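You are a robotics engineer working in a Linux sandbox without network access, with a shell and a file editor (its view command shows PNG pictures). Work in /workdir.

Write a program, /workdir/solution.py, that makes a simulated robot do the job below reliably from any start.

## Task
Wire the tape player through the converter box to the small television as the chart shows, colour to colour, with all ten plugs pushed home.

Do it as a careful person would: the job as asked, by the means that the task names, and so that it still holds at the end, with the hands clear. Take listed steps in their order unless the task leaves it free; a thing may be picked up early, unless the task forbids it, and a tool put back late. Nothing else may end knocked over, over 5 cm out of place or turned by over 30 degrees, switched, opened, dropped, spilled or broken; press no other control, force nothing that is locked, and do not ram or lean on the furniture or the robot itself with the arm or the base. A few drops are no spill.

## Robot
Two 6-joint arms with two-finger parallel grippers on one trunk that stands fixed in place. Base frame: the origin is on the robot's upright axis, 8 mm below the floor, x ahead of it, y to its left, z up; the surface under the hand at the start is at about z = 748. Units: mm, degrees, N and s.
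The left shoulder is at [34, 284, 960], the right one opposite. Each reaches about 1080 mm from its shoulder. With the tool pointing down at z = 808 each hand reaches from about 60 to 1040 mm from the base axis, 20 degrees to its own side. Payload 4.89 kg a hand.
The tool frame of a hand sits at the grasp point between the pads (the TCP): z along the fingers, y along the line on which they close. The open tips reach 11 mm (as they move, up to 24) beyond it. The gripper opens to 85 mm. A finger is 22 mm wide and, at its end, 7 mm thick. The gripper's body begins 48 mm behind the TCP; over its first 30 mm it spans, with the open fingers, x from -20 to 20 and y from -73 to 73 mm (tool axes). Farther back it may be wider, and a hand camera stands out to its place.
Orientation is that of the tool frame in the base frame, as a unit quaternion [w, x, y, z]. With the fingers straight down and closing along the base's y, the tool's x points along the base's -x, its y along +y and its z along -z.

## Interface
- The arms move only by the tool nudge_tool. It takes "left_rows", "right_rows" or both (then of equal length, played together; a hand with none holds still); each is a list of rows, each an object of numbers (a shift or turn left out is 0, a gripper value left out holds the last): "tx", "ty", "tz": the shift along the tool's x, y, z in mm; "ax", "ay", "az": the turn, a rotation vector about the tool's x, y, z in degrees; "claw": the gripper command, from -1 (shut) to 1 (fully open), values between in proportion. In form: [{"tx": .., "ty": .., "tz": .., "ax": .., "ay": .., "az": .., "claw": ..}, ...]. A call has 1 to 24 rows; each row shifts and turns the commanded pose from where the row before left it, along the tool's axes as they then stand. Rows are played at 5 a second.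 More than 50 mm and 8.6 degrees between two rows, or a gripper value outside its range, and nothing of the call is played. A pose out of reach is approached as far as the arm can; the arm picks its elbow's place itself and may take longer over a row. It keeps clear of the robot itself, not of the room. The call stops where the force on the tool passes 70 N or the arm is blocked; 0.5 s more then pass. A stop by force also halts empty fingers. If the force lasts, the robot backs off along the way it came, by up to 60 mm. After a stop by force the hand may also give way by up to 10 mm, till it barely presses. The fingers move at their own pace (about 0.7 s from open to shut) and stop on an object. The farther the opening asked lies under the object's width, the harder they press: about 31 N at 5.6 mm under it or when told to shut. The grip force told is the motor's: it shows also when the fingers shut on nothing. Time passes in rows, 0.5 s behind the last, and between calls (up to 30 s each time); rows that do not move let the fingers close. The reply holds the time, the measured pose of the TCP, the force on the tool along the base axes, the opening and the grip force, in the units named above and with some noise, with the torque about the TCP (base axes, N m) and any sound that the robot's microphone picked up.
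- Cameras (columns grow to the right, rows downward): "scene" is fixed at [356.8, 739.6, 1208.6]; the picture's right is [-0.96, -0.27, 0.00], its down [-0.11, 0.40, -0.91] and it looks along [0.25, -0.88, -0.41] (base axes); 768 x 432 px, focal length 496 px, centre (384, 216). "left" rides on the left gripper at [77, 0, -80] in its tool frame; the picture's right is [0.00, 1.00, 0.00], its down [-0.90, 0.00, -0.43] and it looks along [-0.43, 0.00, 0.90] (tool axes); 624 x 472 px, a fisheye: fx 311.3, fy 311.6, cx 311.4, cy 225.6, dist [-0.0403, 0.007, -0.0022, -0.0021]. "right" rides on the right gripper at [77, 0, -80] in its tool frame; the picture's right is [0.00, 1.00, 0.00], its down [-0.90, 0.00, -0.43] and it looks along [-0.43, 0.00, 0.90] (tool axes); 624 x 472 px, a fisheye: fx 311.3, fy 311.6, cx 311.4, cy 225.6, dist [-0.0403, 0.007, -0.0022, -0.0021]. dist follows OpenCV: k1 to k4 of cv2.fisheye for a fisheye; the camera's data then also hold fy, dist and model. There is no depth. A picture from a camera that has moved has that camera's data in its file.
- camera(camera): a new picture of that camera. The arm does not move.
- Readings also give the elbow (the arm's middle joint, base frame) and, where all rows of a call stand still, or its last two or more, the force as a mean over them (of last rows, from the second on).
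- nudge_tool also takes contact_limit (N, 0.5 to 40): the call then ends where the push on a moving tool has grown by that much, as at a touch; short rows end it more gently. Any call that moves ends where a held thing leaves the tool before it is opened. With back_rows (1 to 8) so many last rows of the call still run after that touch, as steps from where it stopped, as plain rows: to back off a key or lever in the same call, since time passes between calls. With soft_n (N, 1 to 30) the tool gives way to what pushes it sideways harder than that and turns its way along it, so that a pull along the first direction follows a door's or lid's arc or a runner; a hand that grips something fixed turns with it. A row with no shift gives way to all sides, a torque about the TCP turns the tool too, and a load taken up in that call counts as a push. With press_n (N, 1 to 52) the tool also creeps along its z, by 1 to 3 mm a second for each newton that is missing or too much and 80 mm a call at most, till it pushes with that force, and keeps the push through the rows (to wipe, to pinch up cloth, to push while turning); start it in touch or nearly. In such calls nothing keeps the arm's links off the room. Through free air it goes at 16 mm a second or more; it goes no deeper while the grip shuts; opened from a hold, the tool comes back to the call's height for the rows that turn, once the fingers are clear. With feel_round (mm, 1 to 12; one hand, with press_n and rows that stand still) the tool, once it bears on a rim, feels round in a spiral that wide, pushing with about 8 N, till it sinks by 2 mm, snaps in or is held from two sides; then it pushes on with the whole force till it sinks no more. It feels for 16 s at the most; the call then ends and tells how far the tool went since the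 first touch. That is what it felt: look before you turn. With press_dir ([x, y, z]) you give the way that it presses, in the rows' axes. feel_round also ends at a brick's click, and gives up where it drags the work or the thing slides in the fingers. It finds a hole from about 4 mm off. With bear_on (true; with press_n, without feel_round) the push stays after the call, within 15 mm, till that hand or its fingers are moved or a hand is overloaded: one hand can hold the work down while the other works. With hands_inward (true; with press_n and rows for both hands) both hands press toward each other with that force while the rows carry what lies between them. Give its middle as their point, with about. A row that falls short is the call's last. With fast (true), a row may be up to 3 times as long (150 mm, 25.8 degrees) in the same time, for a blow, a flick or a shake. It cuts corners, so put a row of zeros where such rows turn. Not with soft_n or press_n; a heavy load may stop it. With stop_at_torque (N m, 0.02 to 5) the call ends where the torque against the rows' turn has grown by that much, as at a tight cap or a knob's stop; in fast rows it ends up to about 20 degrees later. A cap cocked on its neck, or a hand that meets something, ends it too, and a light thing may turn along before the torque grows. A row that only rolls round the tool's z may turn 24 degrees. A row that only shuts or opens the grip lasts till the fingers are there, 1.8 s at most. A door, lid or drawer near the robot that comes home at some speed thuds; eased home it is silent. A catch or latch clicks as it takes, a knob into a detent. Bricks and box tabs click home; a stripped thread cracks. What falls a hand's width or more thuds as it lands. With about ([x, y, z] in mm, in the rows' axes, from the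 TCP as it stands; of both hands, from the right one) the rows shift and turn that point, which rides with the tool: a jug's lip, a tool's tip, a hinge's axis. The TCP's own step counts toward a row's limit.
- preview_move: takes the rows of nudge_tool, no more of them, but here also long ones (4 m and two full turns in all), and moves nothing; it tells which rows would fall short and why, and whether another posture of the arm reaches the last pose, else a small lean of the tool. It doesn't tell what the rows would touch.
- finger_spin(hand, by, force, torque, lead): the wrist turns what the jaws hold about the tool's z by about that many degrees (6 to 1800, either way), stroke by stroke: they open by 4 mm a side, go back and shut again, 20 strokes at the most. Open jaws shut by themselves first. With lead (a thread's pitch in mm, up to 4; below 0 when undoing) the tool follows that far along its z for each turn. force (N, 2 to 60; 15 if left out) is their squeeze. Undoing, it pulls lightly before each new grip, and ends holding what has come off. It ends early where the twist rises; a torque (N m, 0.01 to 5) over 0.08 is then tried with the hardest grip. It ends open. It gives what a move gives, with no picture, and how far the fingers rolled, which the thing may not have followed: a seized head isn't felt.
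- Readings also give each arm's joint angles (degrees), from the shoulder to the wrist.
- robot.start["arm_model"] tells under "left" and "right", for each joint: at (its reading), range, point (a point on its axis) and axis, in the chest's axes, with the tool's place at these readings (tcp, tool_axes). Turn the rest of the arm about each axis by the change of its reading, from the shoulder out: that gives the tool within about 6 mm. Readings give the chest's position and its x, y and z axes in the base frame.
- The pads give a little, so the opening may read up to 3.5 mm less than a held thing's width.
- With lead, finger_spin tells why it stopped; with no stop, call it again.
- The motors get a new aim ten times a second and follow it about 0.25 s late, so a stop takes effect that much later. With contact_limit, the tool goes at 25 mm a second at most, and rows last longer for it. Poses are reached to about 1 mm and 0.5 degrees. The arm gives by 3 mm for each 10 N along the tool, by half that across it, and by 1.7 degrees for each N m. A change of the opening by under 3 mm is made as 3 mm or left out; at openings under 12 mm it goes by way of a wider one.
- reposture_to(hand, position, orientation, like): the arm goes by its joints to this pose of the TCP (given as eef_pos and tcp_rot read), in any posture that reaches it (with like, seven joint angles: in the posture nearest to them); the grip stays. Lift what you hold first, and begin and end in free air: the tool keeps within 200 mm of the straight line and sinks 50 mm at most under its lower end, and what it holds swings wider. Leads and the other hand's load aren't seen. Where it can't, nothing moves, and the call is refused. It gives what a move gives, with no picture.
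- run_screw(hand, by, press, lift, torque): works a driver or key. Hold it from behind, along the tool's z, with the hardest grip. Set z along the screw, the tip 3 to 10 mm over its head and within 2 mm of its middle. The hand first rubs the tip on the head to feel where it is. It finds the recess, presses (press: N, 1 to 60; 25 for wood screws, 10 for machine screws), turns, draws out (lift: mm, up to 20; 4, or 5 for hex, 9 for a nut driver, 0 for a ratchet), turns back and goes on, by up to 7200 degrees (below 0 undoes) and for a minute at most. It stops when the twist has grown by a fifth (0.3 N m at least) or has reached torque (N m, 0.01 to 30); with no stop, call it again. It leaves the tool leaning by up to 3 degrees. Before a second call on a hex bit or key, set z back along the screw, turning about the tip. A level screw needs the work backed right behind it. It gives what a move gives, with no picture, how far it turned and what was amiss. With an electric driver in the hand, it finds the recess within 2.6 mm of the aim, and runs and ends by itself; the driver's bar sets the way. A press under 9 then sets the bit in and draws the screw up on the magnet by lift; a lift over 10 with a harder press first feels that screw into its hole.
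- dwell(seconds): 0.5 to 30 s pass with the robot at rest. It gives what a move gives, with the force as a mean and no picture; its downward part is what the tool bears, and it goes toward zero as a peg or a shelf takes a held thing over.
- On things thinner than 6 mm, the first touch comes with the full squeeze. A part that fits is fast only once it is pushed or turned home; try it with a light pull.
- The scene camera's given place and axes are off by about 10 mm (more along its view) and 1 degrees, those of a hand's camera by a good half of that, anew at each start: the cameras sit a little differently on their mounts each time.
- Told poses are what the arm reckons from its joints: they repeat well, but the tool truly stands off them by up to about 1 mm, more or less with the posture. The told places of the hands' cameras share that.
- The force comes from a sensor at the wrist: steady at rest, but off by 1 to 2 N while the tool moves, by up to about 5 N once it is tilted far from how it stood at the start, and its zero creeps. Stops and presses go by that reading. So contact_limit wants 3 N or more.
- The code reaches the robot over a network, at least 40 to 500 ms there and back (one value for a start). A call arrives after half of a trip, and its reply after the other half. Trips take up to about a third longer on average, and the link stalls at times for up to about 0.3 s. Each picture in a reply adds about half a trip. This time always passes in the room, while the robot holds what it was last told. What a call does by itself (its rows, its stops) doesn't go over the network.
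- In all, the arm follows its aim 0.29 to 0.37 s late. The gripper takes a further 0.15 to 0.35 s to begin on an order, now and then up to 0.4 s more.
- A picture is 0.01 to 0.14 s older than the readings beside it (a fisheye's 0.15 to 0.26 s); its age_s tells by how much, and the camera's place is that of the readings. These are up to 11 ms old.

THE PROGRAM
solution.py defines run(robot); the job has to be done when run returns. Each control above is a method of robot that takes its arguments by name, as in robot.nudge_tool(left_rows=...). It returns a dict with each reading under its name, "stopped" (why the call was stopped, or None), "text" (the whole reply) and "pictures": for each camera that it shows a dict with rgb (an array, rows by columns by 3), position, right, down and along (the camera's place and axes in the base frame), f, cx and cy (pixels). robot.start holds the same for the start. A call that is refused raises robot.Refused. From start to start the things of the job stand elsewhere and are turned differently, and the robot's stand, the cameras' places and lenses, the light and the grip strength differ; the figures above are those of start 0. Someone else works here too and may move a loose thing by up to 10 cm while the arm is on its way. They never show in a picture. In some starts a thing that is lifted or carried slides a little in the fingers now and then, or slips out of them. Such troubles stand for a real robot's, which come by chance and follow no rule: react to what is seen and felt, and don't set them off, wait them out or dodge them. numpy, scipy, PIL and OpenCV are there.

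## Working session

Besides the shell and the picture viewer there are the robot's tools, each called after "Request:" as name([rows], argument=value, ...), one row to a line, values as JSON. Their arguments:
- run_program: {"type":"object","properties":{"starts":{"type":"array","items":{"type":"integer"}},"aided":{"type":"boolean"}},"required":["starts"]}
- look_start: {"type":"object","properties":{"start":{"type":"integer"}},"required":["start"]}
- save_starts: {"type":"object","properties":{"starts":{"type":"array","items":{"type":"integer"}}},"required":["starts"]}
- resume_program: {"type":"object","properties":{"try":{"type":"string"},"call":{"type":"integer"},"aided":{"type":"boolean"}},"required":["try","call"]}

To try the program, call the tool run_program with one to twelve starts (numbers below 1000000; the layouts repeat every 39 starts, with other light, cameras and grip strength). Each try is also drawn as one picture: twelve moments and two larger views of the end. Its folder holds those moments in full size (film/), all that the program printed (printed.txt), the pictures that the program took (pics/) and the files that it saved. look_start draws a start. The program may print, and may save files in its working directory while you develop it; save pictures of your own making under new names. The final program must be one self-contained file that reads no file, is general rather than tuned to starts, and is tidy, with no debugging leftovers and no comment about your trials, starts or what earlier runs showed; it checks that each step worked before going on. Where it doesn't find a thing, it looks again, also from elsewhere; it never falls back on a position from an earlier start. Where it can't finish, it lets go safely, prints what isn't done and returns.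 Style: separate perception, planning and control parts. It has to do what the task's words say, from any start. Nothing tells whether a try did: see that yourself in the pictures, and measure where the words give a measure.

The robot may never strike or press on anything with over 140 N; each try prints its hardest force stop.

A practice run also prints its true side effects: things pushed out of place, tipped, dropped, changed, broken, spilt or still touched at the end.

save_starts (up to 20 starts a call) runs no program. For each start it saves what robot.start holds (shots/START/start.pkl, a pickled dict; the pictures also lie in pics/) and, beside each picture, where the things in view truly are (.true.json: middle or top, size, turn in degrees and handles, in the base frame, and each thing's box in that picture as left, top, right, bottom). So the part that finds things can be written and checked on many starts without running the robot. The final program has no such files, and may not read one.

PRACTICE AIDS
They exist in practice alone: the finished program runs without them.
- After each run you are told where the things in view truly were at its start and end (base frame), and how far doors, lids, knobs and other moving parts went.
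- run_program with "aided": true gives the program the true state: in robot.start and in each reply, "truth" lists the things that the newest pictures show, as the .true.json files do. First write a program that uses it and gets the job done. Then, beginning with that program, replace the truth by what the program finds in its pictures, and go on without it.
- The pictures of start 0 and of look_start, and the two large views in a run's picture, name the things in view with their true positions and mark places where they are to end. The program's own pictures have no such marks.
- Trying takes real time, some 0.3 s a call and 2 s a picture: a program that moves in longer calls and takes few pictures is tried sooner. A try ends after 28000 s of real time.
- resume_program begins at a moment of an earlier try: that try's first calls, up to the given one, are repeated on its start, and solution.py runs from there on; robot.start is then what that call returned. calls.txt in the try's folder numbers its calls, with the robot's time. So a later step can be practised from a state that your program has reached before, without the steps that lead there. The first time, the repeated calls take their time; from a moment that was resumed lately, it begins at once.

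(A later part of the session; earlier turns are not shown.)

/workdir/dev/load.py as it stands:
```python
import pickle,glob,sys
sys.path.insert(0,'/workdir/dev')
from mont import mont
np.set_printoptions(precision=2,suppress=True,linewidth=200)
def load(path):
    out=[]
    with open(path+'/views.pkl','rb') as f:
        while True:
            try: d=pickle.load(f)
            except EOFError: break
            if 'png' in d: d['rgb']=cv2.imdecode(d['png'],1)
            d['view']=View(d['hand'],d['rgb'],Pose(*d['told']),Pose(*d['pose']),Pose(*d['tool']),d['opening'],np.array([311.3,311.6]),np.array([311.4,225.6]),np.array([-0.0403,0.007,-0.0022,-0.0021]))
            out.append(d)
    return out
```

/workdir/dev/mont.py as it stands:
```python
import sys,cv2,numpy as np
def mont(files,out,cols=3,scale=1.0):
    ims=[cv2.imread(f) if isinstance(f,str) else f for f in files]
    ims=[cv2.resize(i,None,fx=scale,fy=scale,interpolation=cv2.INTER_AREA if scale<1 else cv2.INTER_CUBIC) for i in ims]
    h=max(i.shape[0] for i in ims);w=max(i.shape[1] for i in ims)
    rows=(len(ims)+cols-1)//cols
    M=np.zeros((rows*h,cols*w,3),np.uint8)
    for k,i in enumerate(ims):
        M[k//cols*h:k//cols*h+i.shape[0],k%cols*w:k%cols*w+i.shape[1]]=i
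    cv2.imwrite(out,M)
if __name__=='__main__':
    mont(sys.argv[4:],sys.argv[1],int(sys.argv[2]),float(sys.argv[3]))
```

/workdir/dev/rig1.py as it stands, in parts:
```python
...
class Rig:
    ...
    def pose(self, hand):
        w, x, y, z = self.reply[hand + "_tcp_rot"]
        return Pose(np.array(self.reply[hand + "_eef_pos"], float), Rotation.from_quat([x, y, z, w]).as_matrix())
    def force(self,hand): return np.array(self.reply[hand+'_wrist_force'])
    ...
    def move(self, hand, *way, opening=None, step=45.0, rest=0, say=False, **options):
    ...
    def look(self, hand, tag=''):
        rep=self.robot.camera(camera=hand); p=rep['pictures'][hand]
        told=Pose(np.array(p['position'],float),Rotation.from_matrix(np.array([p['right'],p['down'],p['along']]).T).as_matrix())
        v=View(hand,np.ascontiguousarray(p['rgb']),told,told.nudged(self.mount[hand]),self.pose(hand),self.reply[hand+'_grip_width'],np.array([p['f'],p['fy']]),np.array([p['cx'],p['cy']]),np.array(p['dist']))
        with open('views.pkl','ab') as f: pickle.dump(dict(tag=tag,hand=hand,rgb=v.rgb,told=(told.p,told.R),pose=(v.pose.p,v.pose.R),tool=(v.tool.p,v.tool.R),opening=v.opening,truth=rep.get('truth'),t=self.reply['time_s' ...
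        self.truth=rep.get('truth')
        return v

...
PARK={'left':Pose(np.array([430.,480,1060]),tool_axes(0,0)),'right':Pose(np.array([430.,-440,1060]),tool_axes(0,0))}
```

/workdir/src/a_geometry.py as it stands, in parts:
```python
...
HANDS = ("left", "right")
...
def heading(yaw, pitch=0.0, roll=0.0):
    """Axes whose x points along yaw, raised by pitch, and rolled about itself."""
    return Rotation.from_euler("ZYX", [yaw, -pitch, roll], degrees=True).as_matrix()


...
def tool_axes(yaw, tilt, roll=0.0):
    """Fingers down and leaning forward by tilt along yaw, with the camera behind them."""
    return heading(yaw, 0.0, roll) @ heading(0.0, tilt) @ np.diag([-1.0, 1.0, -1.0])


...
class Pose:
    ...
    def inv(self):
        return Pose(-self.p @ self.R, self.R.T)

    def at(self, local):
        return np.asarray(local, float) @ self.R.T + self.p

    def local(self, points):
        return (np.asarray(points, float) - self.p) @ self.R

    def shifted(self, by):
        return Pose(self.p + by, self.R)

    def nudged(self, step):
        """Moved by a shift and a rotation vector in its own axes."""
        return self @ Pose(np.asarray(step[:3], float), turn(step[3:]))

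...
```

View /workdir/dev/m.png

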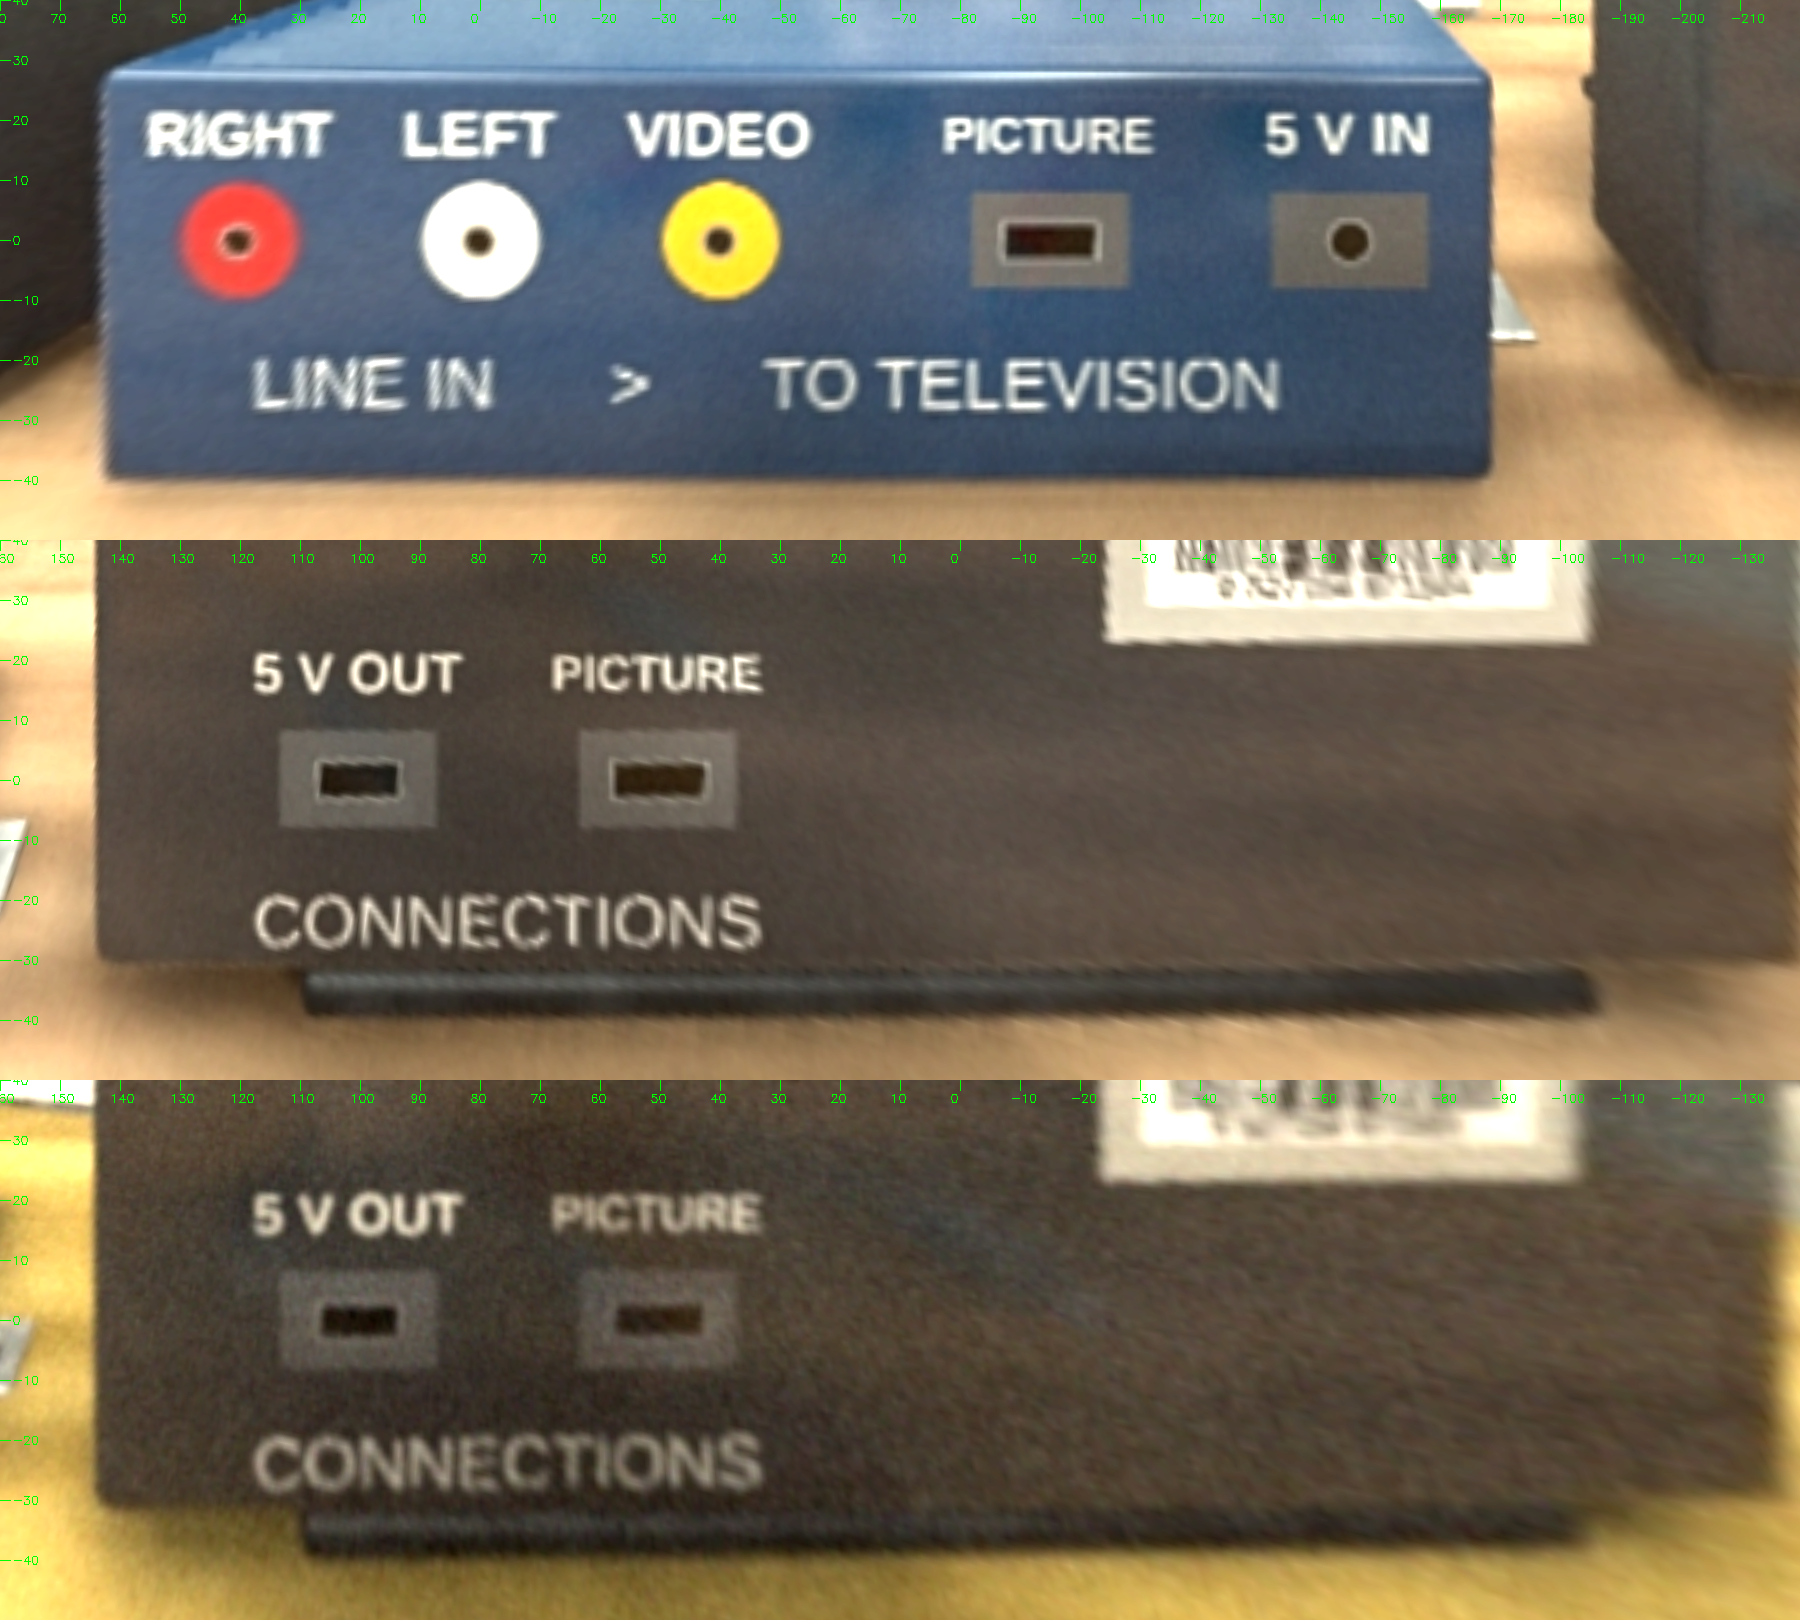

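```bash
cd /workdir; cat > dev/phys.py <<'E'
import builtins
def print(*a,**k):
    with open('log.txt','a') as f: builtins.print(*a,**k,file=f)
def run(robot):
    g=Rig(robot); Z=747.6
    C=Pose(np.array([747.8,-14.9,Z+42]),heading(-4.9)); P=Pose(np.array([766.4,170.4,Z+42]),heading(-4.7))
    T=Pose(np.array([789.,-357,Z+42]),heading(-3)).nudged([-70,0,0,0,0,0])
    so=lambda F,y:F.nudged([0,y,0,0,0,0])
    jobs=[('red','left',so(P,-40),max),('red','left',so(C,40),None),('yellow','left',so(C,-40),min),('yellow','left',so(P,40),None),('white','left',so(C,0),min),('white','left',so(P,0),None),
      ('black','right',so(T,50),min),('black','right',so(C,-95),None),('grey','right',so(C,-145),max),('grey','right',so(T,100),None)]
    g.move('right',PARK['right'])
    g.move('left',Pose(np.array([600.,280,Z+40]),tool_axes(0,0)),opening=12,rest=4,say=True)
    g.move('left',Pose(np.array([600.,280,Z+15]),tool_axes(0,0)),step=1.1,contact_limit=4,say=True)
    g.move('left',rest=3,say=True)
    g.move('left',Pose(np.array([600.,280,Z+150]),tool_axes(0,0)))
    last='left'
    for col,h,S,pick in jobs:
        print('=====',col,h,S.p)
        if h!=last: g.move(last,PARK[last]); last=h
        g.move(h,Pose(np.array([620.,S.p[1]*0.5+(60 if h=='left' else -120),Z+230]),tool_axes(0,0)),opening=85,rest=2)
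        g.look(h,'over'); robot.camera(camera='scene')
        for t in g.truth:
            if 'size' in t: print('   ',t['name'],t['centre'],t['yaw'],t['tilt'],t['foot_top_z'])
        pl=[t for t in g.truth if t['name'].startswith(col) and 'plug' in t['name'] and t['centre'][2]<Z+35]
        if not pl: print('none'); continue
        t=(pick or max)(pl,key=lambda t:t['centre'][1])
        L=t['size'][2]; mid={52:-3,48:-1,47:0}[L]; nose=L/2-mid
        B=Pose(np.array(t['centre']),heading(t['yaw']+90)).nudged([mid,0,0,0,0,0]); B.p[2]=Z+6
        if abs(B.yaw)>100: print('turned'); continue
        R=tool_axes(B.yaw,20); tip=B.at([-1,0,-6+1+3.8])
        G=Pose(tip-24*R[:,2],R); hold=B.inv()@G
        g.move(h,G.shifted([0,0,40]),opening=t['size'][0]+16,rest=2); g.look(h,'above')
        g.move(h,G,step=15,rest=1,say=True)
        g.move(h,rest=1,opening=0); g.move(h,rest=3,say=True); g.look(h,'gripped')
        pre=S.nudged([-nose-8,0,0,0,0,0])@hold
        g.move(h,G.shifted([0,0,70]),S.nudged([-nose-25,0,35,0,0,0])@hold,step=25,rest=2,say=True); g.look(h,'hover')
        g.move(h,pre,step=15,rest=3,say=True); g.look(h,'pre')
        d=list(map(float,S.R[:,0]@pre.R))
        g.move(h,S.nudged([-nose+16,0,0,0,0,0])@hold,step=1.5,contact_limit=5,say=True)
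        g.move(h,rest=3,say=True)
        dep=lambda:print('   nose at',S.local((g.pose(h)@hold.inv()).at([nose,0,0])))
        dep()
        g.move(h,rest=8,press_n=25,press_dir=d,feel_round=3,say=True); dep()
        g.move(h,rest=3,say=True); dep(); g.look(h,'in')
        g.move(h,rest=1,opening=t['size'][0]+12); g.move(h,rest=2,say=True); g.look(h,'released')
        g.move(h,g.aim[h].shifted([-10,0,60]),rest=2); g.look(h,'after')
        for t in g.truth:
            if t['name'].startswith(col) and 'size' in t: print('   ->',S.local(t['centre'])+[L/2,0,0],t['yaw']+90,t['tilt'])
        g.move(h,g.aim[h].shifted([-30,0,80]))
    g.move(h,Pose(np.array([620.,-100,Z+260]),tool_axes(0,0)),opening=85,rest=2); g.look(h,'over')
E
cat src/a_geometry.py dev/rig1.py dev/phys.py > solution.py
```

```text
(no output)
```

Request:
run_program(starts=[0], aided=true)

```text
start 0: the program ran to its end; ended at 388 s after 248 calls; force stops 0; side effects: none; picture: runs/005_start0/film.png
truly, at the start (base frame, mm): white audio lead middle [554.0, 274.0, 750.0]; white audio plug middle [674.0, 333.0, 754.0], turned -88.0 degrees; white audio plug middle [678.0, 223.0, 754.0], turned -88.0 degrees; yellow video lead middle [585.0, 147.0, 750.0]; yellow video plug middle [719.0, 158.0, 754.0], turned -110.0 degrees; yellow video plug middle [682.0, 55.0, 754.0], turned -110.0 degrees; red audio lead middle [574.0, -23.0, 750.0]; red audio plug middle [705.0, 5.0, 754.0], turned -102.0 degrees; red audio plug middle [682.0, -102.0, 754.0], turned -102.0 degrees; black picture lead middle [474.0, -80.0, 751.0]; black picture plug middle [591.0, -20.0, 754.0], turned -87.0 degrees; black picture plug middle [595.0, -130.0, 754.0], turned -88.0 degrees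; grey power lead middle [504.0, -375.0, 750.0]; grey power plug middle [623.0, -317.0, 754.0], turned -89.0 degrees; grey power plug middle [625.0, -428.0, 754.0], turned -89.0 degrees; small television middle [789.0, -357.0, 847.0], turned -93.0 degrees
truly, at the end (base frame, mm): white audio lead middle [688.0, 15.0, 793.0]; white audio plug middle [753.0, 170.0, 790.0], turned -93.0 degrees; white audio plug middle [734.0, -14.0, 790.0], turned -94.0 degrees; yellow video lead middle [678.0, 39.0, 784.0]; yellow video plug middle [761.0, 210.0, 790.0], turned -93.0 degrees; yellow video plug middle [733.0, -53.0, 789.0], turned -95.0 degrees; red audio lead middle [624.0, 89.0, 767.0]; red audio plug middle [751.0, 131.0, 790.0], turned -94.0 degrees; red audio plug middle [736.0, 27.0, 789.0], turned -95.0 degrees; black picture lead middle [648.0, -191.0, 766.0]; black picture plug middle [721.0, -106.0, 792.0], turned -98.0 degrees; black picture plug middle [786.0, -300.0, 789.0], turned -110.0 degrees; grey power lead middle [643.0, -220.0, 765.0]; grey power plug middle [718.0, -157.0, 788.0], turned -97.0 degrees; grey power plug middle [795.0, -257.0, 786.0], turned -93.0 degrees; small television middle [851.0, -375.0, 847.0], turned -108.0 degrees
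```

```bash
cd /workdir; sed -E "s/'(left|right)_mean force': //g" runs/005_start0/log.txt | grep -v '^    [a-z]* [a-z]* plug\|tape player\|wiring' | cut -c1-330 | head -48
```

```text
  mv left [599.9 279.5 788.2] err [-0.1 -0.5  0.6] [0.11 0.   0.  ] F [-0.5  0.2  0.3] w 11.5 0.1 None 4.5 {[0.08, 0.34, 0.01], [-0.55, 0.09, -0.25]}
  mv left [600.5 279.5 771.3] err [ 0.5 -0.5  8.7] [0.11 0.   0.  ] F [0.2 0.1 1. ] w 11.5 0.1 stopped in row 17 (left hand): the force on the tool changed by as much as was asked; the commanded pose now lies on the row's line, as far along as the tool got 8.6 {'stopped in row 17 (left hand)': "the force on the tool changed by a
  mv left [600.5 279.5 771.3] err [0. 0. 0.] [0. 0. 0.] F [-0.1  0.1  0.9] w 11.5 0.0 None 9.9 {[-0.04, 0.34, 0.81], [-0.61, 0.16, -0.35]}
===== red left [763.12 130.53 789.6 ]
  mv left [692.3   7.5 775.8] err [-0.76 -0.04  0.85] [-0.23 -0.02  0.06] F [-2.   0.6  0.8] w 28.0 0.0 None 17.7 {}
  mv left [692.3   7.5 775.8] err [-0.76 -0.04  0.85] [-0.23 -0.02  0.06] F [-1.9  0.8  1. ] w 12.5 31.2 None 20.4 {[-1.9, 0.75, 0.9], [-0.29, -0.8, -0.26]}
  mv left [699.5 136.  846.8] err [-0.63  0.29  0.85] [-0.19 -0.29 -0.22] F [-2.3  0.2  0.2] w 12.5 29.9 None 23.6 {[-2.05, 0.56, 0.23], [-0.43, -1.0, -0.13]}
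  mv left [716.5 134.4 811.6] err [-0.57  0.08  0.65] [-0.17 -0.16 -0.33] F [-1.7  0.5  0.5] w 12.5 31.4 None 25.8 {[-1.67, 0.53, 0.54], [-0.25, -0.72, 0.18]}
  mv left [729.4 133.3 810.9] err [-11.59   0.95  -0.05] [-0.19 -0.16 -0.22] F [-1.2  0.6  0.1] w 12.5 31.3 stopped in row 12 (left hand): the force on the tool changed by as much as was asked; the commanded pose now lies on the row's line, as far along as the tool got 29.1 {'stopped in row 12 (left hand)': "the force on the too
  mv left [729.3 133.3 811. ] err [-0.1  0.   0.1] [ 0.    0.11 -0.  ] F [-1.   0.8  0.1] w 12.5 31.1 None 30.5 {[-1.25, 0.65, 0.05], [-0.26, -0.75, 0.17]}
   nose at [ 4.3  -0.23  0.09]
  mv left [743.  131.  811.1] err [13.6 -2.3  0.2] [1.05 9.22 0.2 ] F [1.2 0.3 1.2] w 12.5 30.9 stopped in row 8 (left hand): it sank and bears again, or is held from two sides; the commanded pose is now the measured one 35.0 {[-13.93, 1.8, 2.01], [-0.32, -0.72, 0.16], 'the left tool went since the first touch': [12.8, -2.2, 0.0
   nose at [14.26 -1.14 -5.62]
  mv left [743.  131.  811.2] err [0.  0.  0.1] [-0.   -0.11  0.  ] F [1.8 0.3 0. ] w 12.5 30.9 None 36.3 {[1.92, 0.23, 0.27], [-0.73, -0.45, -0.07]}
   nose at [14.31 -1.14 -5.46]
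  mv left [742.3 130.6 810.7] err [-0.7 -0.4 -0.4] [-0.   -0.11  0.  ] F [-1.3  0.8  0.5] w 24.0 0.1 None 39.1 {[-1.28, 0.66, 0.42], [-0.64, -0.45, -0.09]}
   -> [13.88 -0.53 -0.6 ] -5.0 92
   -> [ -35.71 -239.4   -35.6 ] -26.0 90
===== red left [751.22  24.95 789.6 ]
  mv left [670.4 -98.2 774.3] err [-0.63 -0.55 -0.65] [0.07 0.01 0.31] F [-2.   1.5  0.9] w 28.0 0.1 None 48.8 {}
  mv left [670.4 -98.2 774.4] err [-0.63 -0.55 -0.55] [ 0.17  0.09 -0.16] F [-1.7  1.5  1.2] w 12.5 30.4 None 51.7 {[-1.88, 1.51, 1.15], [-0.61, -0.33, 0.17]}
  mv left [687.9  29.9 845.4] err [-0.34 -0.45 -0.55] [ 0.04 -0.06  0.02] F [-2.   0.5  0.5] w 12.5 30.5 None 54.9 {[-2.11, 0.72, 0.55], [-0.8, -0.6, 0.37]}
  mv left [705.   28.7 810.6] err [-0.18 -0.2  -0.35] [ 0.04 -0.06  0.02] F [-2.1  0.8  0.5] w 12.5 30.9 None 57.1 {[-1.96, 0.6, 0.52], [-0.81, -0.34, 0.22]}
  mv left [717.1  27.8 810.4] err [-11.99   0.95  -0.55] [ 0.04 -0.06  0.02] F [-1.1  1.2  0.2] w 12.5 31.0 stopped in row 11 (left hand): the force on the tool changed by as much as was asked; the commanded pose now lies on the row's line, as far along as the tool got 60.3 {'stopped in row 11 (left hand)': "the force on the too
  mv left [717.   27.8 810.4] err [-0.1  0.   0. ] [0. 0. 0.] F [-0.9  1.   0.5] w 12.5 30.5 None 61.6 {[-1.11, 1.03, 0.28], [-0.75, -0.29, 0.24]}
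   nose at [ 3.89 -0.06 -0.52]
  mv left [727.1  26.5 811.8] err [10.  -1.3  1.4] [1.62 9.19 0.32] F [-0.9  0.7  0.2] w 12.5 31.0 stopped in row 8 (left hand): it sank and bears again, or is held from two sides; the commanded pose is now the measured one 66.2 {[-15.16, 2.6, 2.42], [-0.79, -0.3, 0.23], 'the left tool went since the first touch': [9.5, -1.3, 1.
   nose at [10.12  0.07 -5.01]
  mv left [727.1  26.5 811.8] err [0. 0. 0.] [0. 0. 0.] F [-1.3  0.4  0.1] w 12.5 30.8 None 67.6 {[-1.4, 0.54, 0.28], [-0.42, -0.4, 0.35]}
   nose at [10.12  0.07 -5.01]
  mv left [727.1  26.5 811.8] err [0. 0. 0.] [0. 0. 0.] F [-1.3  0.5  0.5] w 24.0 0.0 None 70.3 {[-1.24, 0.35, 0.42], [-0.43, -0.43, 0.33]}
   -> [ 16.73 105.64  -0.6 ] -4.0 91
   -> [10.66  0.74  0.4 ] -5.0 89
===== yellow left [744.38 -54.75 789.6 ]
    small television [789.0, -357.0, 847.0] -93.0 0 [748.0, 946.0]
  mv left [670.9  59.  774.4] err [ 0.37 -0.18 -0.55] [0.15 0.21 0.13] F [-1.9  0.9  1. ] w 28.0 0.1 None 79.3 {}
  mv left [670.9  59.  774.6] err [ 0.37 -0.18 -0.35] [0.15 0.21 0.13] F [-1.7  0.8  1.1] w 12.5 30.9 None 82.3 {[-1.78, 0.85, 1.02], [-0.43, -0.15, -0.07]}
  mv left [681.5 -49.4 845.5] err [ 0.09 -0.05 -0.45] [ 0.08 -0.06 -0.21] F [-2.1  1.1  0.1] w 12.5 30.5 None 85.3 {[-1.91, 0.45, 0.14], [-0.4, -0.64, 0.15]}
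  mv left [698.5 -50.8 810.4] err [ 0.16  0.01 -0.55] [ 0.08 -0.06 -0.21] F [-2.6  1.   0.6] w 12.5 30.8 None 87.5 {[-2.15, 0.82, 0.46], [-0.24, -0.3, 0.42]}
  mv left [712.3 -52.1 810.4] err [-9.96  0.76 -0.55] [-0.03 -0.17 -0.22] F [-0.2 -0.2  0.1] w 12.5 30.5 stopped in row 12 (left hand): the force on the tool changed by as much as was asked; the commanded pose now lies on the row's line, as far along as the tool got 90.7 {'stopped in row 12 (left hand)': "the force on the tool c
  mv left [712.3 -52.1 810.4] err [0. 0. 0.] [ 0.11 -0.01  0.02] F [ 0.4 -0.1 -0.4] w 12.5 31.1 None 92.1 {[0.38, -0.4, -0.1], [-0.3, -0.43, 0.57]}
   nose at [ 6.08 -0.2  -0.44]
  mv left [725.8 -53.3 811.7] err [13.5 -1.2  1.3] [1.06 8.97 0.21] F [-2.4  1.1  0.5] w 12.0 30.3 stopped in row 8 (left hand): it sank and bears again, or is held from two sides; the commanded pose is now the measured one 106.7 {[-10.31, 0.55, 0.96], [-0.1, -0.34, 0.69], 'the left tool went since the first touch': [11.7, -1.2,
   nose at [15.82 -0.04 -4.88]
  mv left [725.8 -53.3 811.7] err [0. 0. 0.] [0. 0. 0.] F [-1.8  1.1 -0.1] w 12.0 30.9 None 108.1 {[-1.62, 0.99, -0.09], [-0.01, -0.13, 1.1]}
   nose at [15.82 -0.04 -4.88]
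  mv left [725.8 -53.3 811.7] err [0. 0. 0.] [0. 0. 0.] F [-0.9  0.5  0.2] w 24.0 0.0 None 110.9 {[-1.15, 0.53, 0.51], [-0.05, -0.13, 1.11]}
   -> [ -5.85 214.82 -35.6 ] 5.0 90
```

```bash
cd /workdir; sed -E "s/'(left|right)_mean force': //g; s/stopped in row ([0-9]+) \((left|right) hand\): /\1:/g; s/; the commanded pose[a-z ,']*//g; s/the force on the tool changed by as much as was asked/touch/g" runs/005_start0/log.txt | grep 'nose\|===\|->\|touch\|sank\|felt\|drag\|television\|: ' | tail -n +16| sed -E "s/\{'stopped.*//; s/, 'stopped.*//; s/ mv [a-z]* \[[^]]*\]//" | cut -c1-300
```

```text
   -> [ 16.73 105.64  -0.6 ] -4.0 91
   -> [10.66  0.74  0.4 ] -5.0 89
===== yellow left [744.38 -54.75 789.6 ]
    small television [789.0, -357.0, 847.0] -93.0 0 [748.0, 946.0]
  err [-9.96  0.76 -0.55] [-0.03 -0.17 -0.22] F [-0.2 -0.2  0.1] w 12.5 30.5 12:touch90.7 
   nose at [ 6.08 -0.2  -0.44]
  err [13.5 -1.2  1.3] [1.06 8.97 0.21] F [-2.4  1.1  0.5] w 12.0 30.3 8:it sank and bears again, or is held from two sides106.7 {[-10.31, 0.55, 0.96], [-0.1, -0.34, 0.69], 'the left tool went since the first touch': [11.7, -1.2, 1.0], 'heard': 'snap'
   nose at [15.82 -0.04 -4.88]
   nose at [15.82 -0.04 -4.88]
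   -> [ -5.85 214.82 -35.6 ] 5.0 90
   -> [14.51  0.78  0.4 ] -4.0 89
===== yellow left [769.68 210.27 789.6 ]
  err [-11.24   0.21   0.05] [-0.09 -0.05 -0.09] F [-2.   0.4  0.5] w 12.0 30.2 12:touch132.1 
   nose at [ 4.7  -0.8   0.19]
  err [17.2 -2.1  0.4] [0.19 9.14 0.41] F [-1.6  0.7  0.5] w 12.0 30.8 8:it sank and bears again, or is held from two sides138.9 {[-13.11, 0.9, 2.27], [0.12, -0.8, 0.26], 'the left tool went since the first touch': [14.5, -1.4, 0.3], 'heard': 'snap'
   nose at [18.25 -1.46 -5.31]
   nose at [18.25 -1.46 -5.31]
   -> [17.37 -0.98  0.4 ] -4.0 90
   -> [  11.02 -265.39    0.4 ] -5.0 90
===== white left [747.8 -14.9 789.6]
  err [-10.57   0.7   -0.35] [-0.19 -0.16 -0.02] F [-1.7  0.6  0.1] w 12.0 30.7 12:touch165.4 
   nose at [ 5.47 -0.28 -0.23]
  err [12.5 -0.7  3.4] [ 1.21  8.85 -0.12] F [ 3.1 -1.6  0.6] w 11.5 31.4 8:it sank and bears again, or is held from two sides173.3 {[-14.89, 1.36, 3.0], [-0.46, 0.18, 0.4], 'the left tool went since the first touch': [12.1, -0.8, 3.4]
   nose at [14.23  0.21 -2.52]
   nose at [14.13  0.26 -2.52]
   -> [-81.03 325.95 -35.6 ] 63.0 90
   -> [12.09  0.71 -0.6 ] -5.0 91
===== white left [766.4 170.4 789.6]
  err [-12.57   1.08  -0.45] [0.23 0.41 0.2 ] F [-2.8  0.5  0.5] w 12.5 30.9 13:touch200.8 
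   nose at [ 3.23  0.25 -0.73]
  err [14.3 -2.7 -0.3] [ 0.6   9.11 -0.07] F [-2.2  0.3  0.9] w 12.5 31.4 8:it sank and bears again, or is held from two sides206.7 {[-13.72, 1.3, 1.8], [-0.65, -0.95, 0.56], 'the left tool went since the first touch': [14.0, -2.4, -0.3]
   nose at [13.79 -1.38 -6.8 ]
   nose at [13.79 -1.38 -6.8 ]
   -> [13.59 -0.42 -0.6 ] -5.0 92
   -> [   8.74 -185.44   -0.6 ] -5.0 91
===== black right [ 721.71 -303.41  789.6 ]
    small television [789.0, -357.0, 847.0] -93.0 0 [748.0, 946.0]
  err [-14.13   0.63  -0.05] [-0.18  0.08  0.06] F [ 0.3 -0.2 -0.4] w 20.8 31.3 10:touch235.1 
   nose at [ 1.83 -0.14 -0.09]
  err [68.4  0.  -0.4] [-0.75  0.85 -6.9 ] F [ 0.9  1.1 -1.5] w 21.2 30.4 None 246.3 {[-0.19, 0.04, 0.33], [-8.66, 1.66, 0.5], 'the right tool went since the first touch': [67.7, -0.1, -0.7], 'heard': 'snap'}
   nose at [69.57 -0.77 -0.92]
   nose at [70.64 -1.06 -0.79]
   -> [-104.3   342.19  -34.6 ] 64.0 87
   -> [70.75  1.88  0.4 ] -11.0 90
===== black right [ 739.69 -109.55  789.6 ]
    small television [841.0, -371.0, 847.0] -103.0 0 [748.0, 946.0]
  err [-20.94   1.63   1.75] [0.02 0.41 0.25] F [-0.4  1.4  0. ] w 21.2 31.2 5:touch271.8 
   nose at [-5.41  0.05  1.48]
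  err [7.2 0.8 7.1] [-0.71  5.23 -0.05] F [-2.4 -0.4 -0.2] w 20.8 31.0 8:it sank and bears again, or is held from two sides289.3 {[-0.04, 0.21, 0.52], [-8.44, 1.59, 1.36], 'the right tool went since the first touch': [7.1, 0.6, 7.2]
   nose at [-0.12  0.89  5.78]
   nose at [-0.12  0.78  5.78]
   -> [4.58 1.94 2.4 ] -7.0 85
   -> [  69.23 -190.24   -0.6 ] -14.0 91
===== grey right [ 735.41 -159.37  789.6 ]
    small television [841.0, -371.0, 847.0] -103.0 0 [748.0, 946.0]
  err [-12.87   1.41  -0.25] [-0.08  0.06  0.11] F [-0.8  0.   0.3] w 12.5 30.9 10:touch314.2 
   nose at [ 3.04  0.29 -0.28]
  err [ 8.9 -0.2 -0.7] [ 2.09  9.05 -1.12] F [-0.7  0.3  0.8] w 12.0 30.4 8:it sank and bears again, or is held from two sides332.2 {[-0.26, -0.18, 0.58], [-9.71, 1.25, 1.58], 'the right tool went since the first touch': [8.4, -0.2, -1.0]
   nose at [ 8.06  0.82 -6.17]
   nose at [ 8.12  0.82 -6.11]
   -> [ 6.45  0.87 -1.6 ] -7.0 94
   -> [ -59.42 -272.75  -35.6 ] -50.0 90
===== grey right [ 724.33 -253.47  789.6 ]
    small television [841.0, -371.0, 847.0] -103.0 0 [748.0, 946.0]
   nose at [15.51 -0.09 -1.05]
  err [78.96 -2.6   0.95] [-1.11  3.1  -0.82] F [-3.4  1.   0.8] w 16.8 31.0 None 377.8 {[0.18, 0.17, 0.63], [-3.84, -0.07, 0.85], 'the right tool went since the first touch': [22.3, 0.1, 1.5]}
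   nose at [93.8   0.58 -0.75]
   nose at [93.9   0.59 -0.75]
   -> [12.13 96.01 -1.6 ] -7.0 93
   -> [94.26  0.18 -3.6 ] -3.0 100
```

```bash
cd /workdir; cat > dev/show.py <<'E'
exec(open('/workdir/src/a_geometry.py').read());exec(open('/workdir/dev/load.py').read())
run,sel,cols,scale=sys.argv[1],sys.argv[2].split(','),int(sys.argv[3]),float(sys.argv[4])
D=load(run); ims=[]
for i,d in enumerate(D):
    if d['tag'] in sel or str(i) in sel or any('-' in s and int(s.split('-')[0])<=i<=int(s.split('-')[1]) for s in sel):
        im=d['rgb'][::-1,::-1,::-1].copy()
        if len(sys.argv)>5:
            a,b,c,e=map(int,sys.argv[5].split(',')); im=im[b:e,a:c].copy()
        im=cv2.resize(im,None,fx=scale,fy=scale,interpolation=cv2.INTER_AREA if scale<1 else cv2.INTER_CUBIC)
        cv2.putText(im,f"{i} {d['tag']} {d['hand'][0]} {d['t']:.0f}s",(4,im.shape[0]-6),0,0.5,(0,255,0),1); ims.append(im)
mont(ims,'/workdir/dev/m.png',cols,1)
E
python3 dev/show.py runs/005_start0 over 4 0.75
```

```text
(no output)
```

View /workdir/dev/m.png

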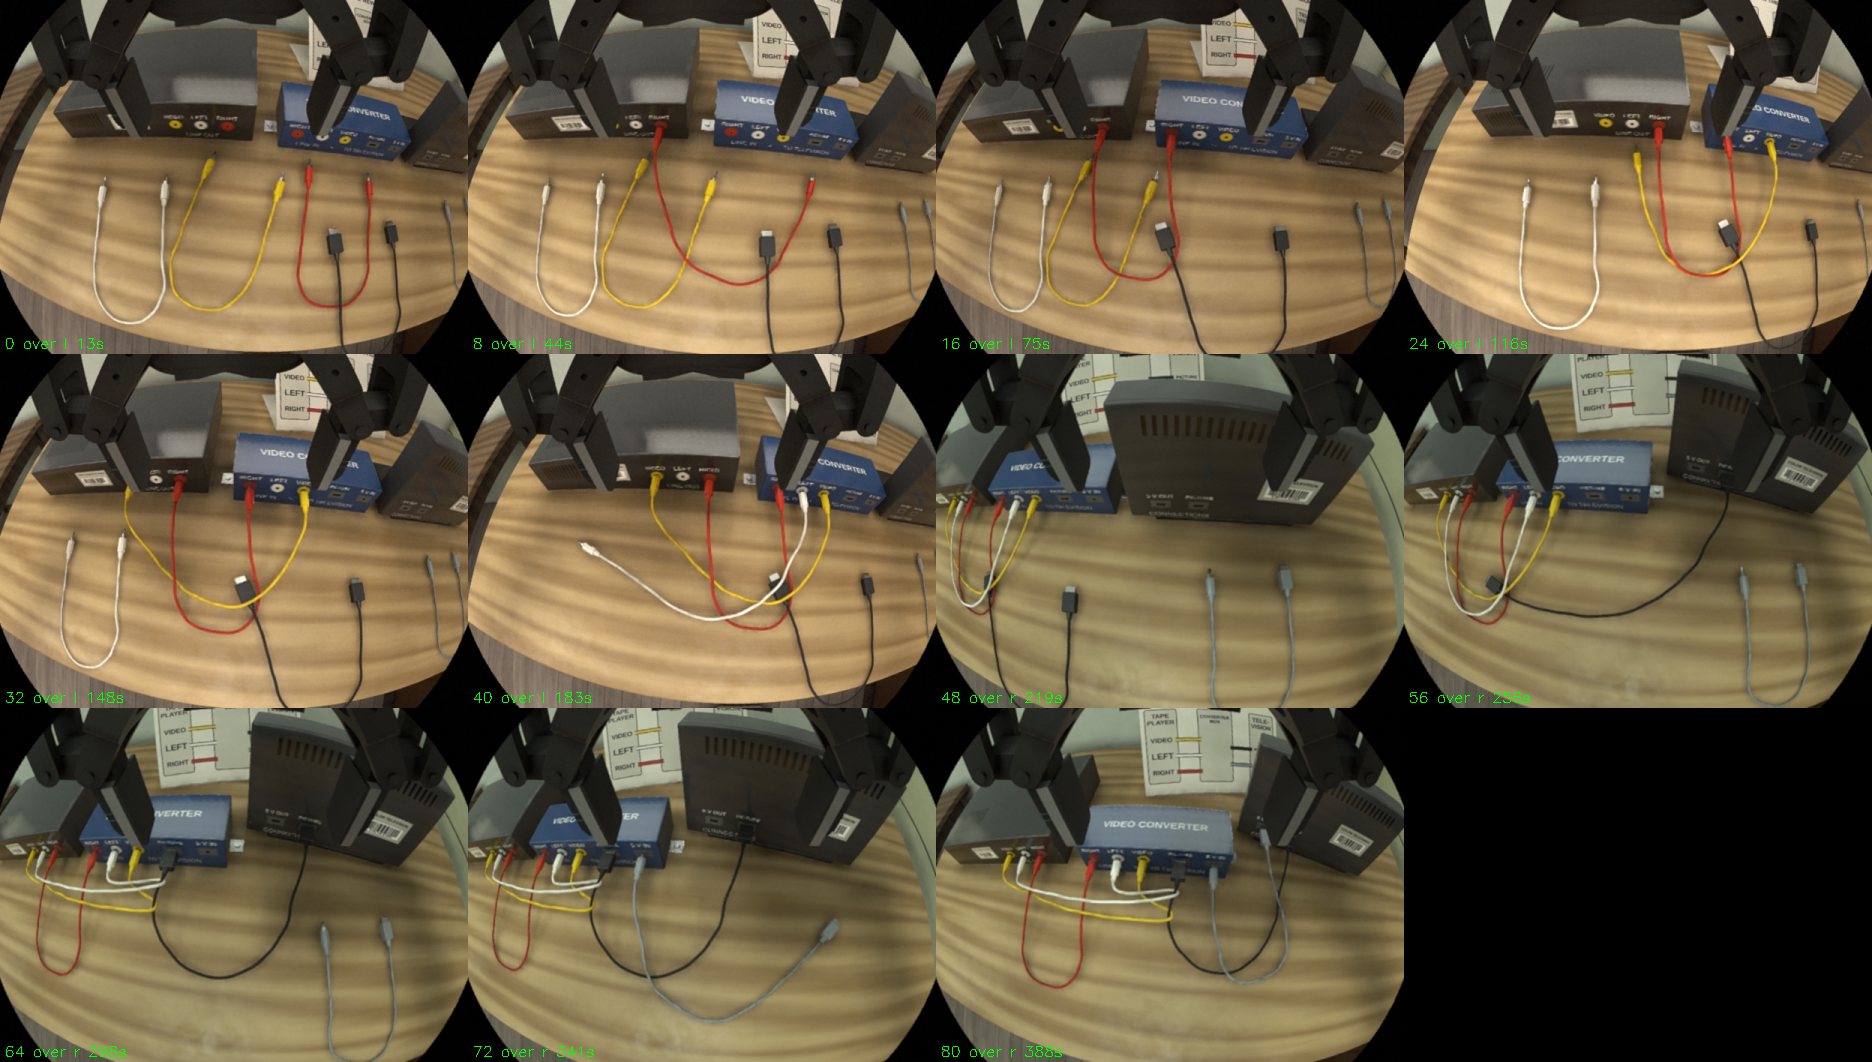

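```bash
cd /workdir; grep -o "=====.*\|'heard': '[a-z ,]*'\|tape player.*" runs/005_start0/log.txt | tr '\n' ' '; python3 dev/show.py runs/005_start0 2-7,10-15,26-31,50-55 6 1.5 210,90,410,290
```

```text
===== red left [763.12 130.53 789.6 ] tape player [895.0, 260.0, 793.0] -95.0 0 [748.0, 838.0] ===== red left [751.22  24.95 789.6 ] tape player [897.0, 260.0, 793.0] -94.0 0 [748.0, 838.0] ===== yellow left [744.38 -54.75 789.6 ] 'heard': 'snap' ===== yellow left [769.68 210.27 789.6 ] tape player [897.0, 260.0, 793.0] -94.0 0 [748.0, 838.0] 'heard': 'snap' ===== white left [747.8 -14.9 789.6] tape player [897.0, 260.0, 793.0] -94.0 0 [748.0, 838.0] ===== white left [766.4 170.4 789.6] tape player [897.0, 260.0, 793.0] -94.0 0 [748.0, 838.0] ===== black right [ 721.71 -303.41  789.6 ] 'heard': 'snap' ===== black right [ 739.69 -109.55  789.6 ] ===== grey right [ 735.41 -159.37  789.6 ] ===== grey right [ 724.33 -253.47  789.6 ] 
```

View /workdir/dev/m.png

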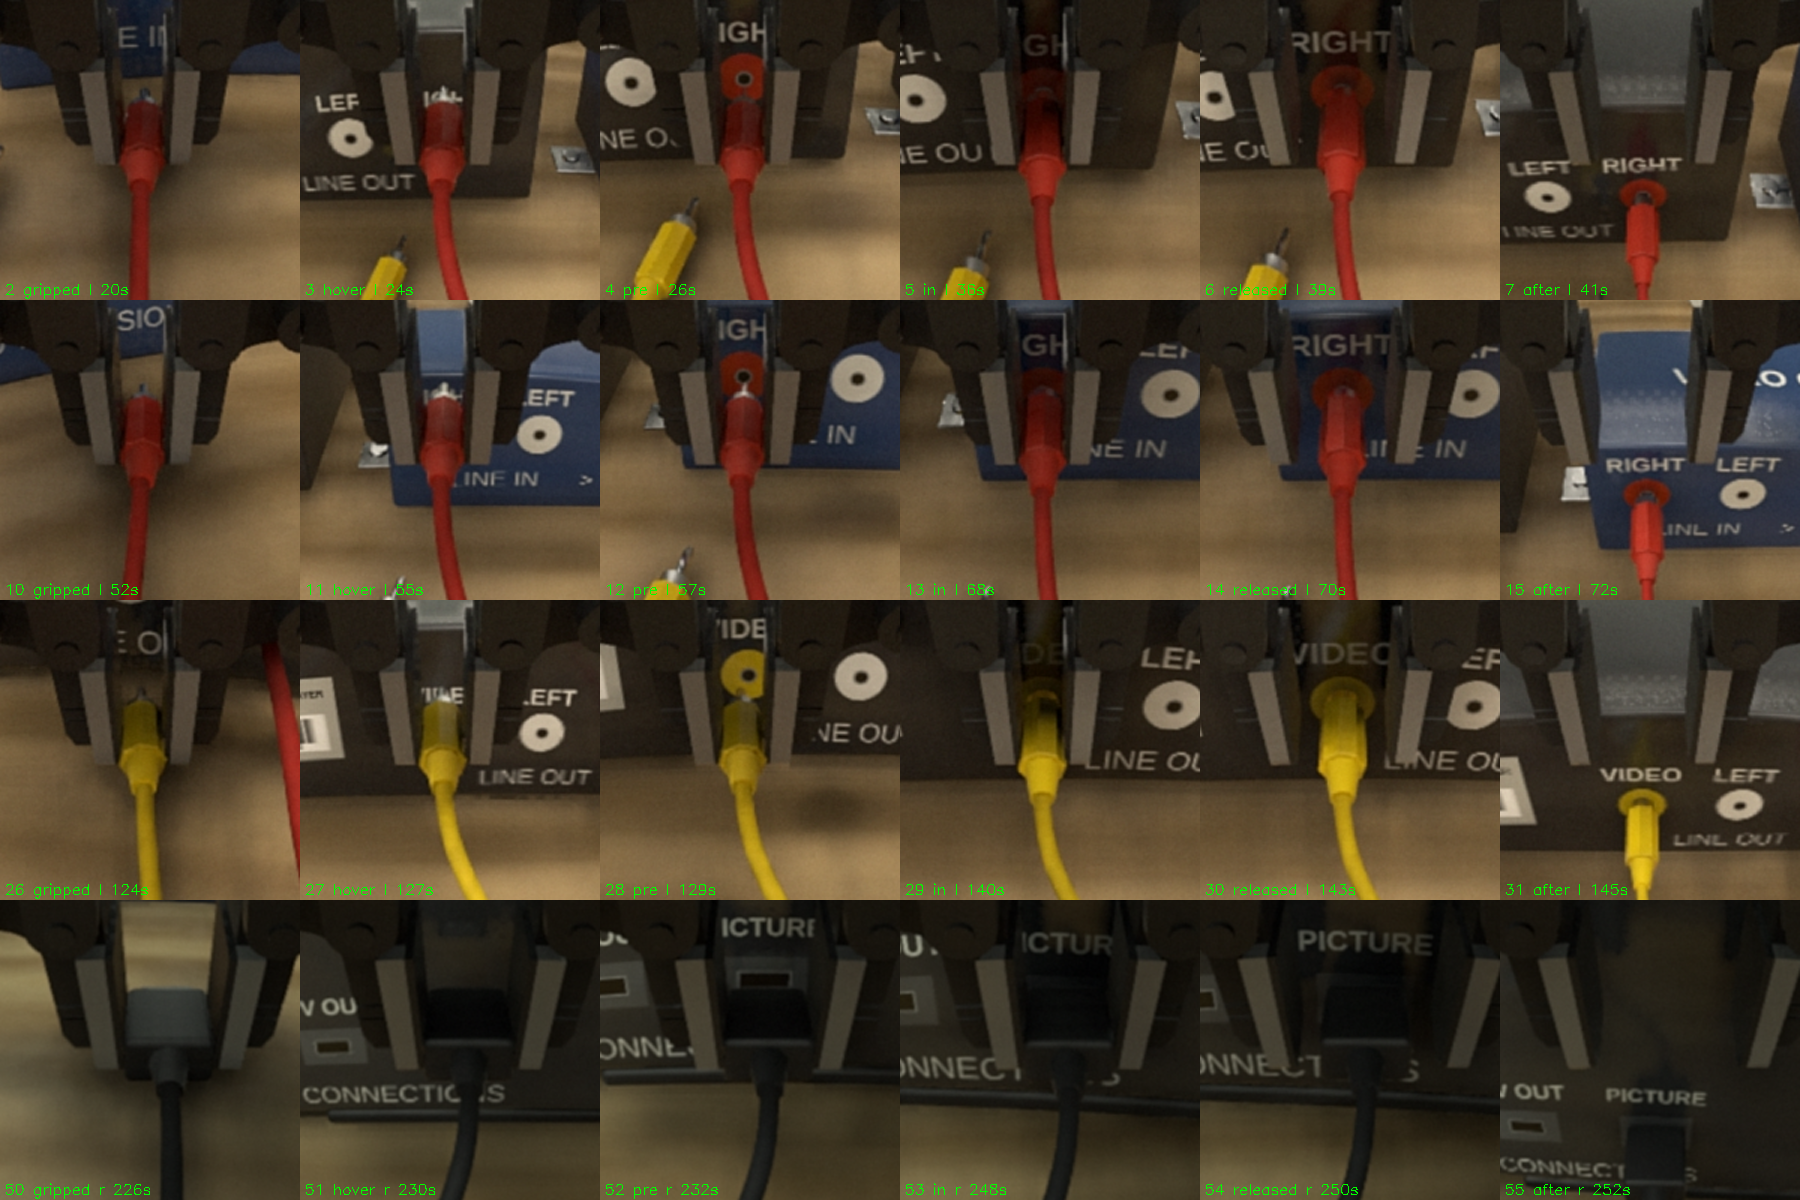

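```bash
cd /workdir; python3 - <<'E' > dev/known.py
import pickle
r=pickle.load(open('dev/cal4.pkl','rb'))
K={}
for (run,h),x in r.items():
    s=int(run.split('start')[1]); st=pickle.load(open(f'shots/{s}/start.pkl','rb'))
    K.setdefault(tuple(st['left_eef_pos']),{})[h]=[round(float(a),2) for a in x]
print('KNOWN=',K)
E
cat > dev/phys.py <<'E'
import builtins
def print(*a,**k):
    with open('log.txt','a') as f: builtins.print(*a,**k,file=f)
def run(robot):
    g=Rig(robot); t0=time.time()
    K=KNOWN[min(KNOWN,key=lambda k:np.linalg.norm(np.array(k)-robot.start['left_eef_pos']))]
    for h in HANDS: g.mount[h]=np.array(K[h][:6])
    x=K['left'];CL=Pose(np.array(x[6:9]),heading(x[9]));P=Pose(np.array(x[10:13]),heading(x[13]))
    x=K['right'];C=Pose(np.array(x[6:9]),heading(x[9]))
    tv=[t for t in robot.start['truth'] if 'telev' in t['name']][0]
    T=Pose(np.array([*tv['centre'][:2],x[8]]),heading(tv['yaw']+90)).nudged([-70,0,0,0,0,0])
    so=lambda F,y:F.nudged([0,y,0,0,0,0])
    jobs=[('grey','right',so(T,100),min),('grey','right',so(C,-145),None),('black','right',so(T,50),min),('black','right',so(C,-95),None),('red','left',so(P,-40),max),('red','left',so(CL,40),None)]
    last='left'
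    for col,h,S,pick in jobs:
        Z=S.p[2]-42
        print('=====',col,h,S.p,'real',round(time.time()-t0),'sim',g.reply['time_s'])
        if h!=last: g.move(last,PARK[last]); last=h
        g.move(h,Pose(np.array([S.p[0]-130,S.p[1],Z+200]),tool_axes(0,0)),opening=85,rest=2)
        g.look(h,'over')
        pl=[t for t in g.truth if t['name'].startswith(col) and 'plug' in t['name'] and t['centre'][2]<Z+35]
        if not pl: print('none'); continue
        t=(pick or max)(pl,key=lambda t:t['centre'][1]); print(t['centre'],t['yaw']+90,t['tilt'])
        L=t['size'][2]; mid={52:-3,48:-1,47:0}[L]; nose=L/2-mid
        B=Pose(np.array(t['centre']),heading(t['yaw']+90)).nudged([mid,0,0,0,0,0]); B.p[2]=Z+6
        if abs(B.yaw)>100: print('turned'); continue
        R=tool_axes(B.yaw,20); tip=B.at([-1,0,-6+1+3.8])
        G=Pose(tip-24*R[:,2],R)
        g.move(h,G.shifted([0,0,40]),opening=t['size'][0]+16,rest=2); g.look(h,'above')
        g.move(h,G,step=15,rest=1); hold=B.inv()@g.pose(h)
        g.move(h,rest=2,opening=0); g.look(h,'gripped')
        at=lambda d,z=0:S.nudged([-nose+d,0,z,0,0,0])@hold
        g.move(h,G.shifted([0,0,50]),at(-25,20),at(-3),step=25,rest=2)
        e=at(-3).p-g.pose(h).p
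        g.move(h,at(-2).shifted(e),rest=3); f0=g.force(h); g.look(h,'pre')
        snapped=0
        for d in np.arange(0,30,1.5):
            g.move(h,at(d).shifted(e))
            f=(g.force(h)-f0)@S.R
            print('   cmd',d,'nose',S.local((g.pose(h)@hold.inv()).at([nose,0,0])).round(1),'F',f.round(1),g.reply.get('heard',''))
            if 'heard' in g.reply or snapped: snapped+=1
            if snapped>1 or f[0]<-38: break
        g.move(h,at(d-3).shifted(e)); print('   back',S.local((g.pose(h)@hold.inv()).at([nose,0,0])).round(1),((g.force(h)-f0)@S.R).round(1))
        g.look(h,'in')
        g.move(h,rest=2,opening=t['size'][0]+12)
        g.move(h,g.aim[h].shifted([-10,0,60]),rest=2); g.look(h,'after')
        for t in g.truth:
            if t['name'].startswith(col) and 'size' in t: print('   ->',(S.local(t['centre'])+[L/2,0,0]).round(1),t['yaw']+90,t['tilt'])
            if 'telev' in t['name'] and h=='right': print('   tv',np.array(t['centre'])-tv['centre'],t['yaw']-tv['yaw'])
        g.move(h,g.aim[h].shifted([-30,0,80]))
E
cat src/a_geometry.py dev/rig1.py dev/known.py dev/phys.py > solution.py
```

```text
(no output)
```

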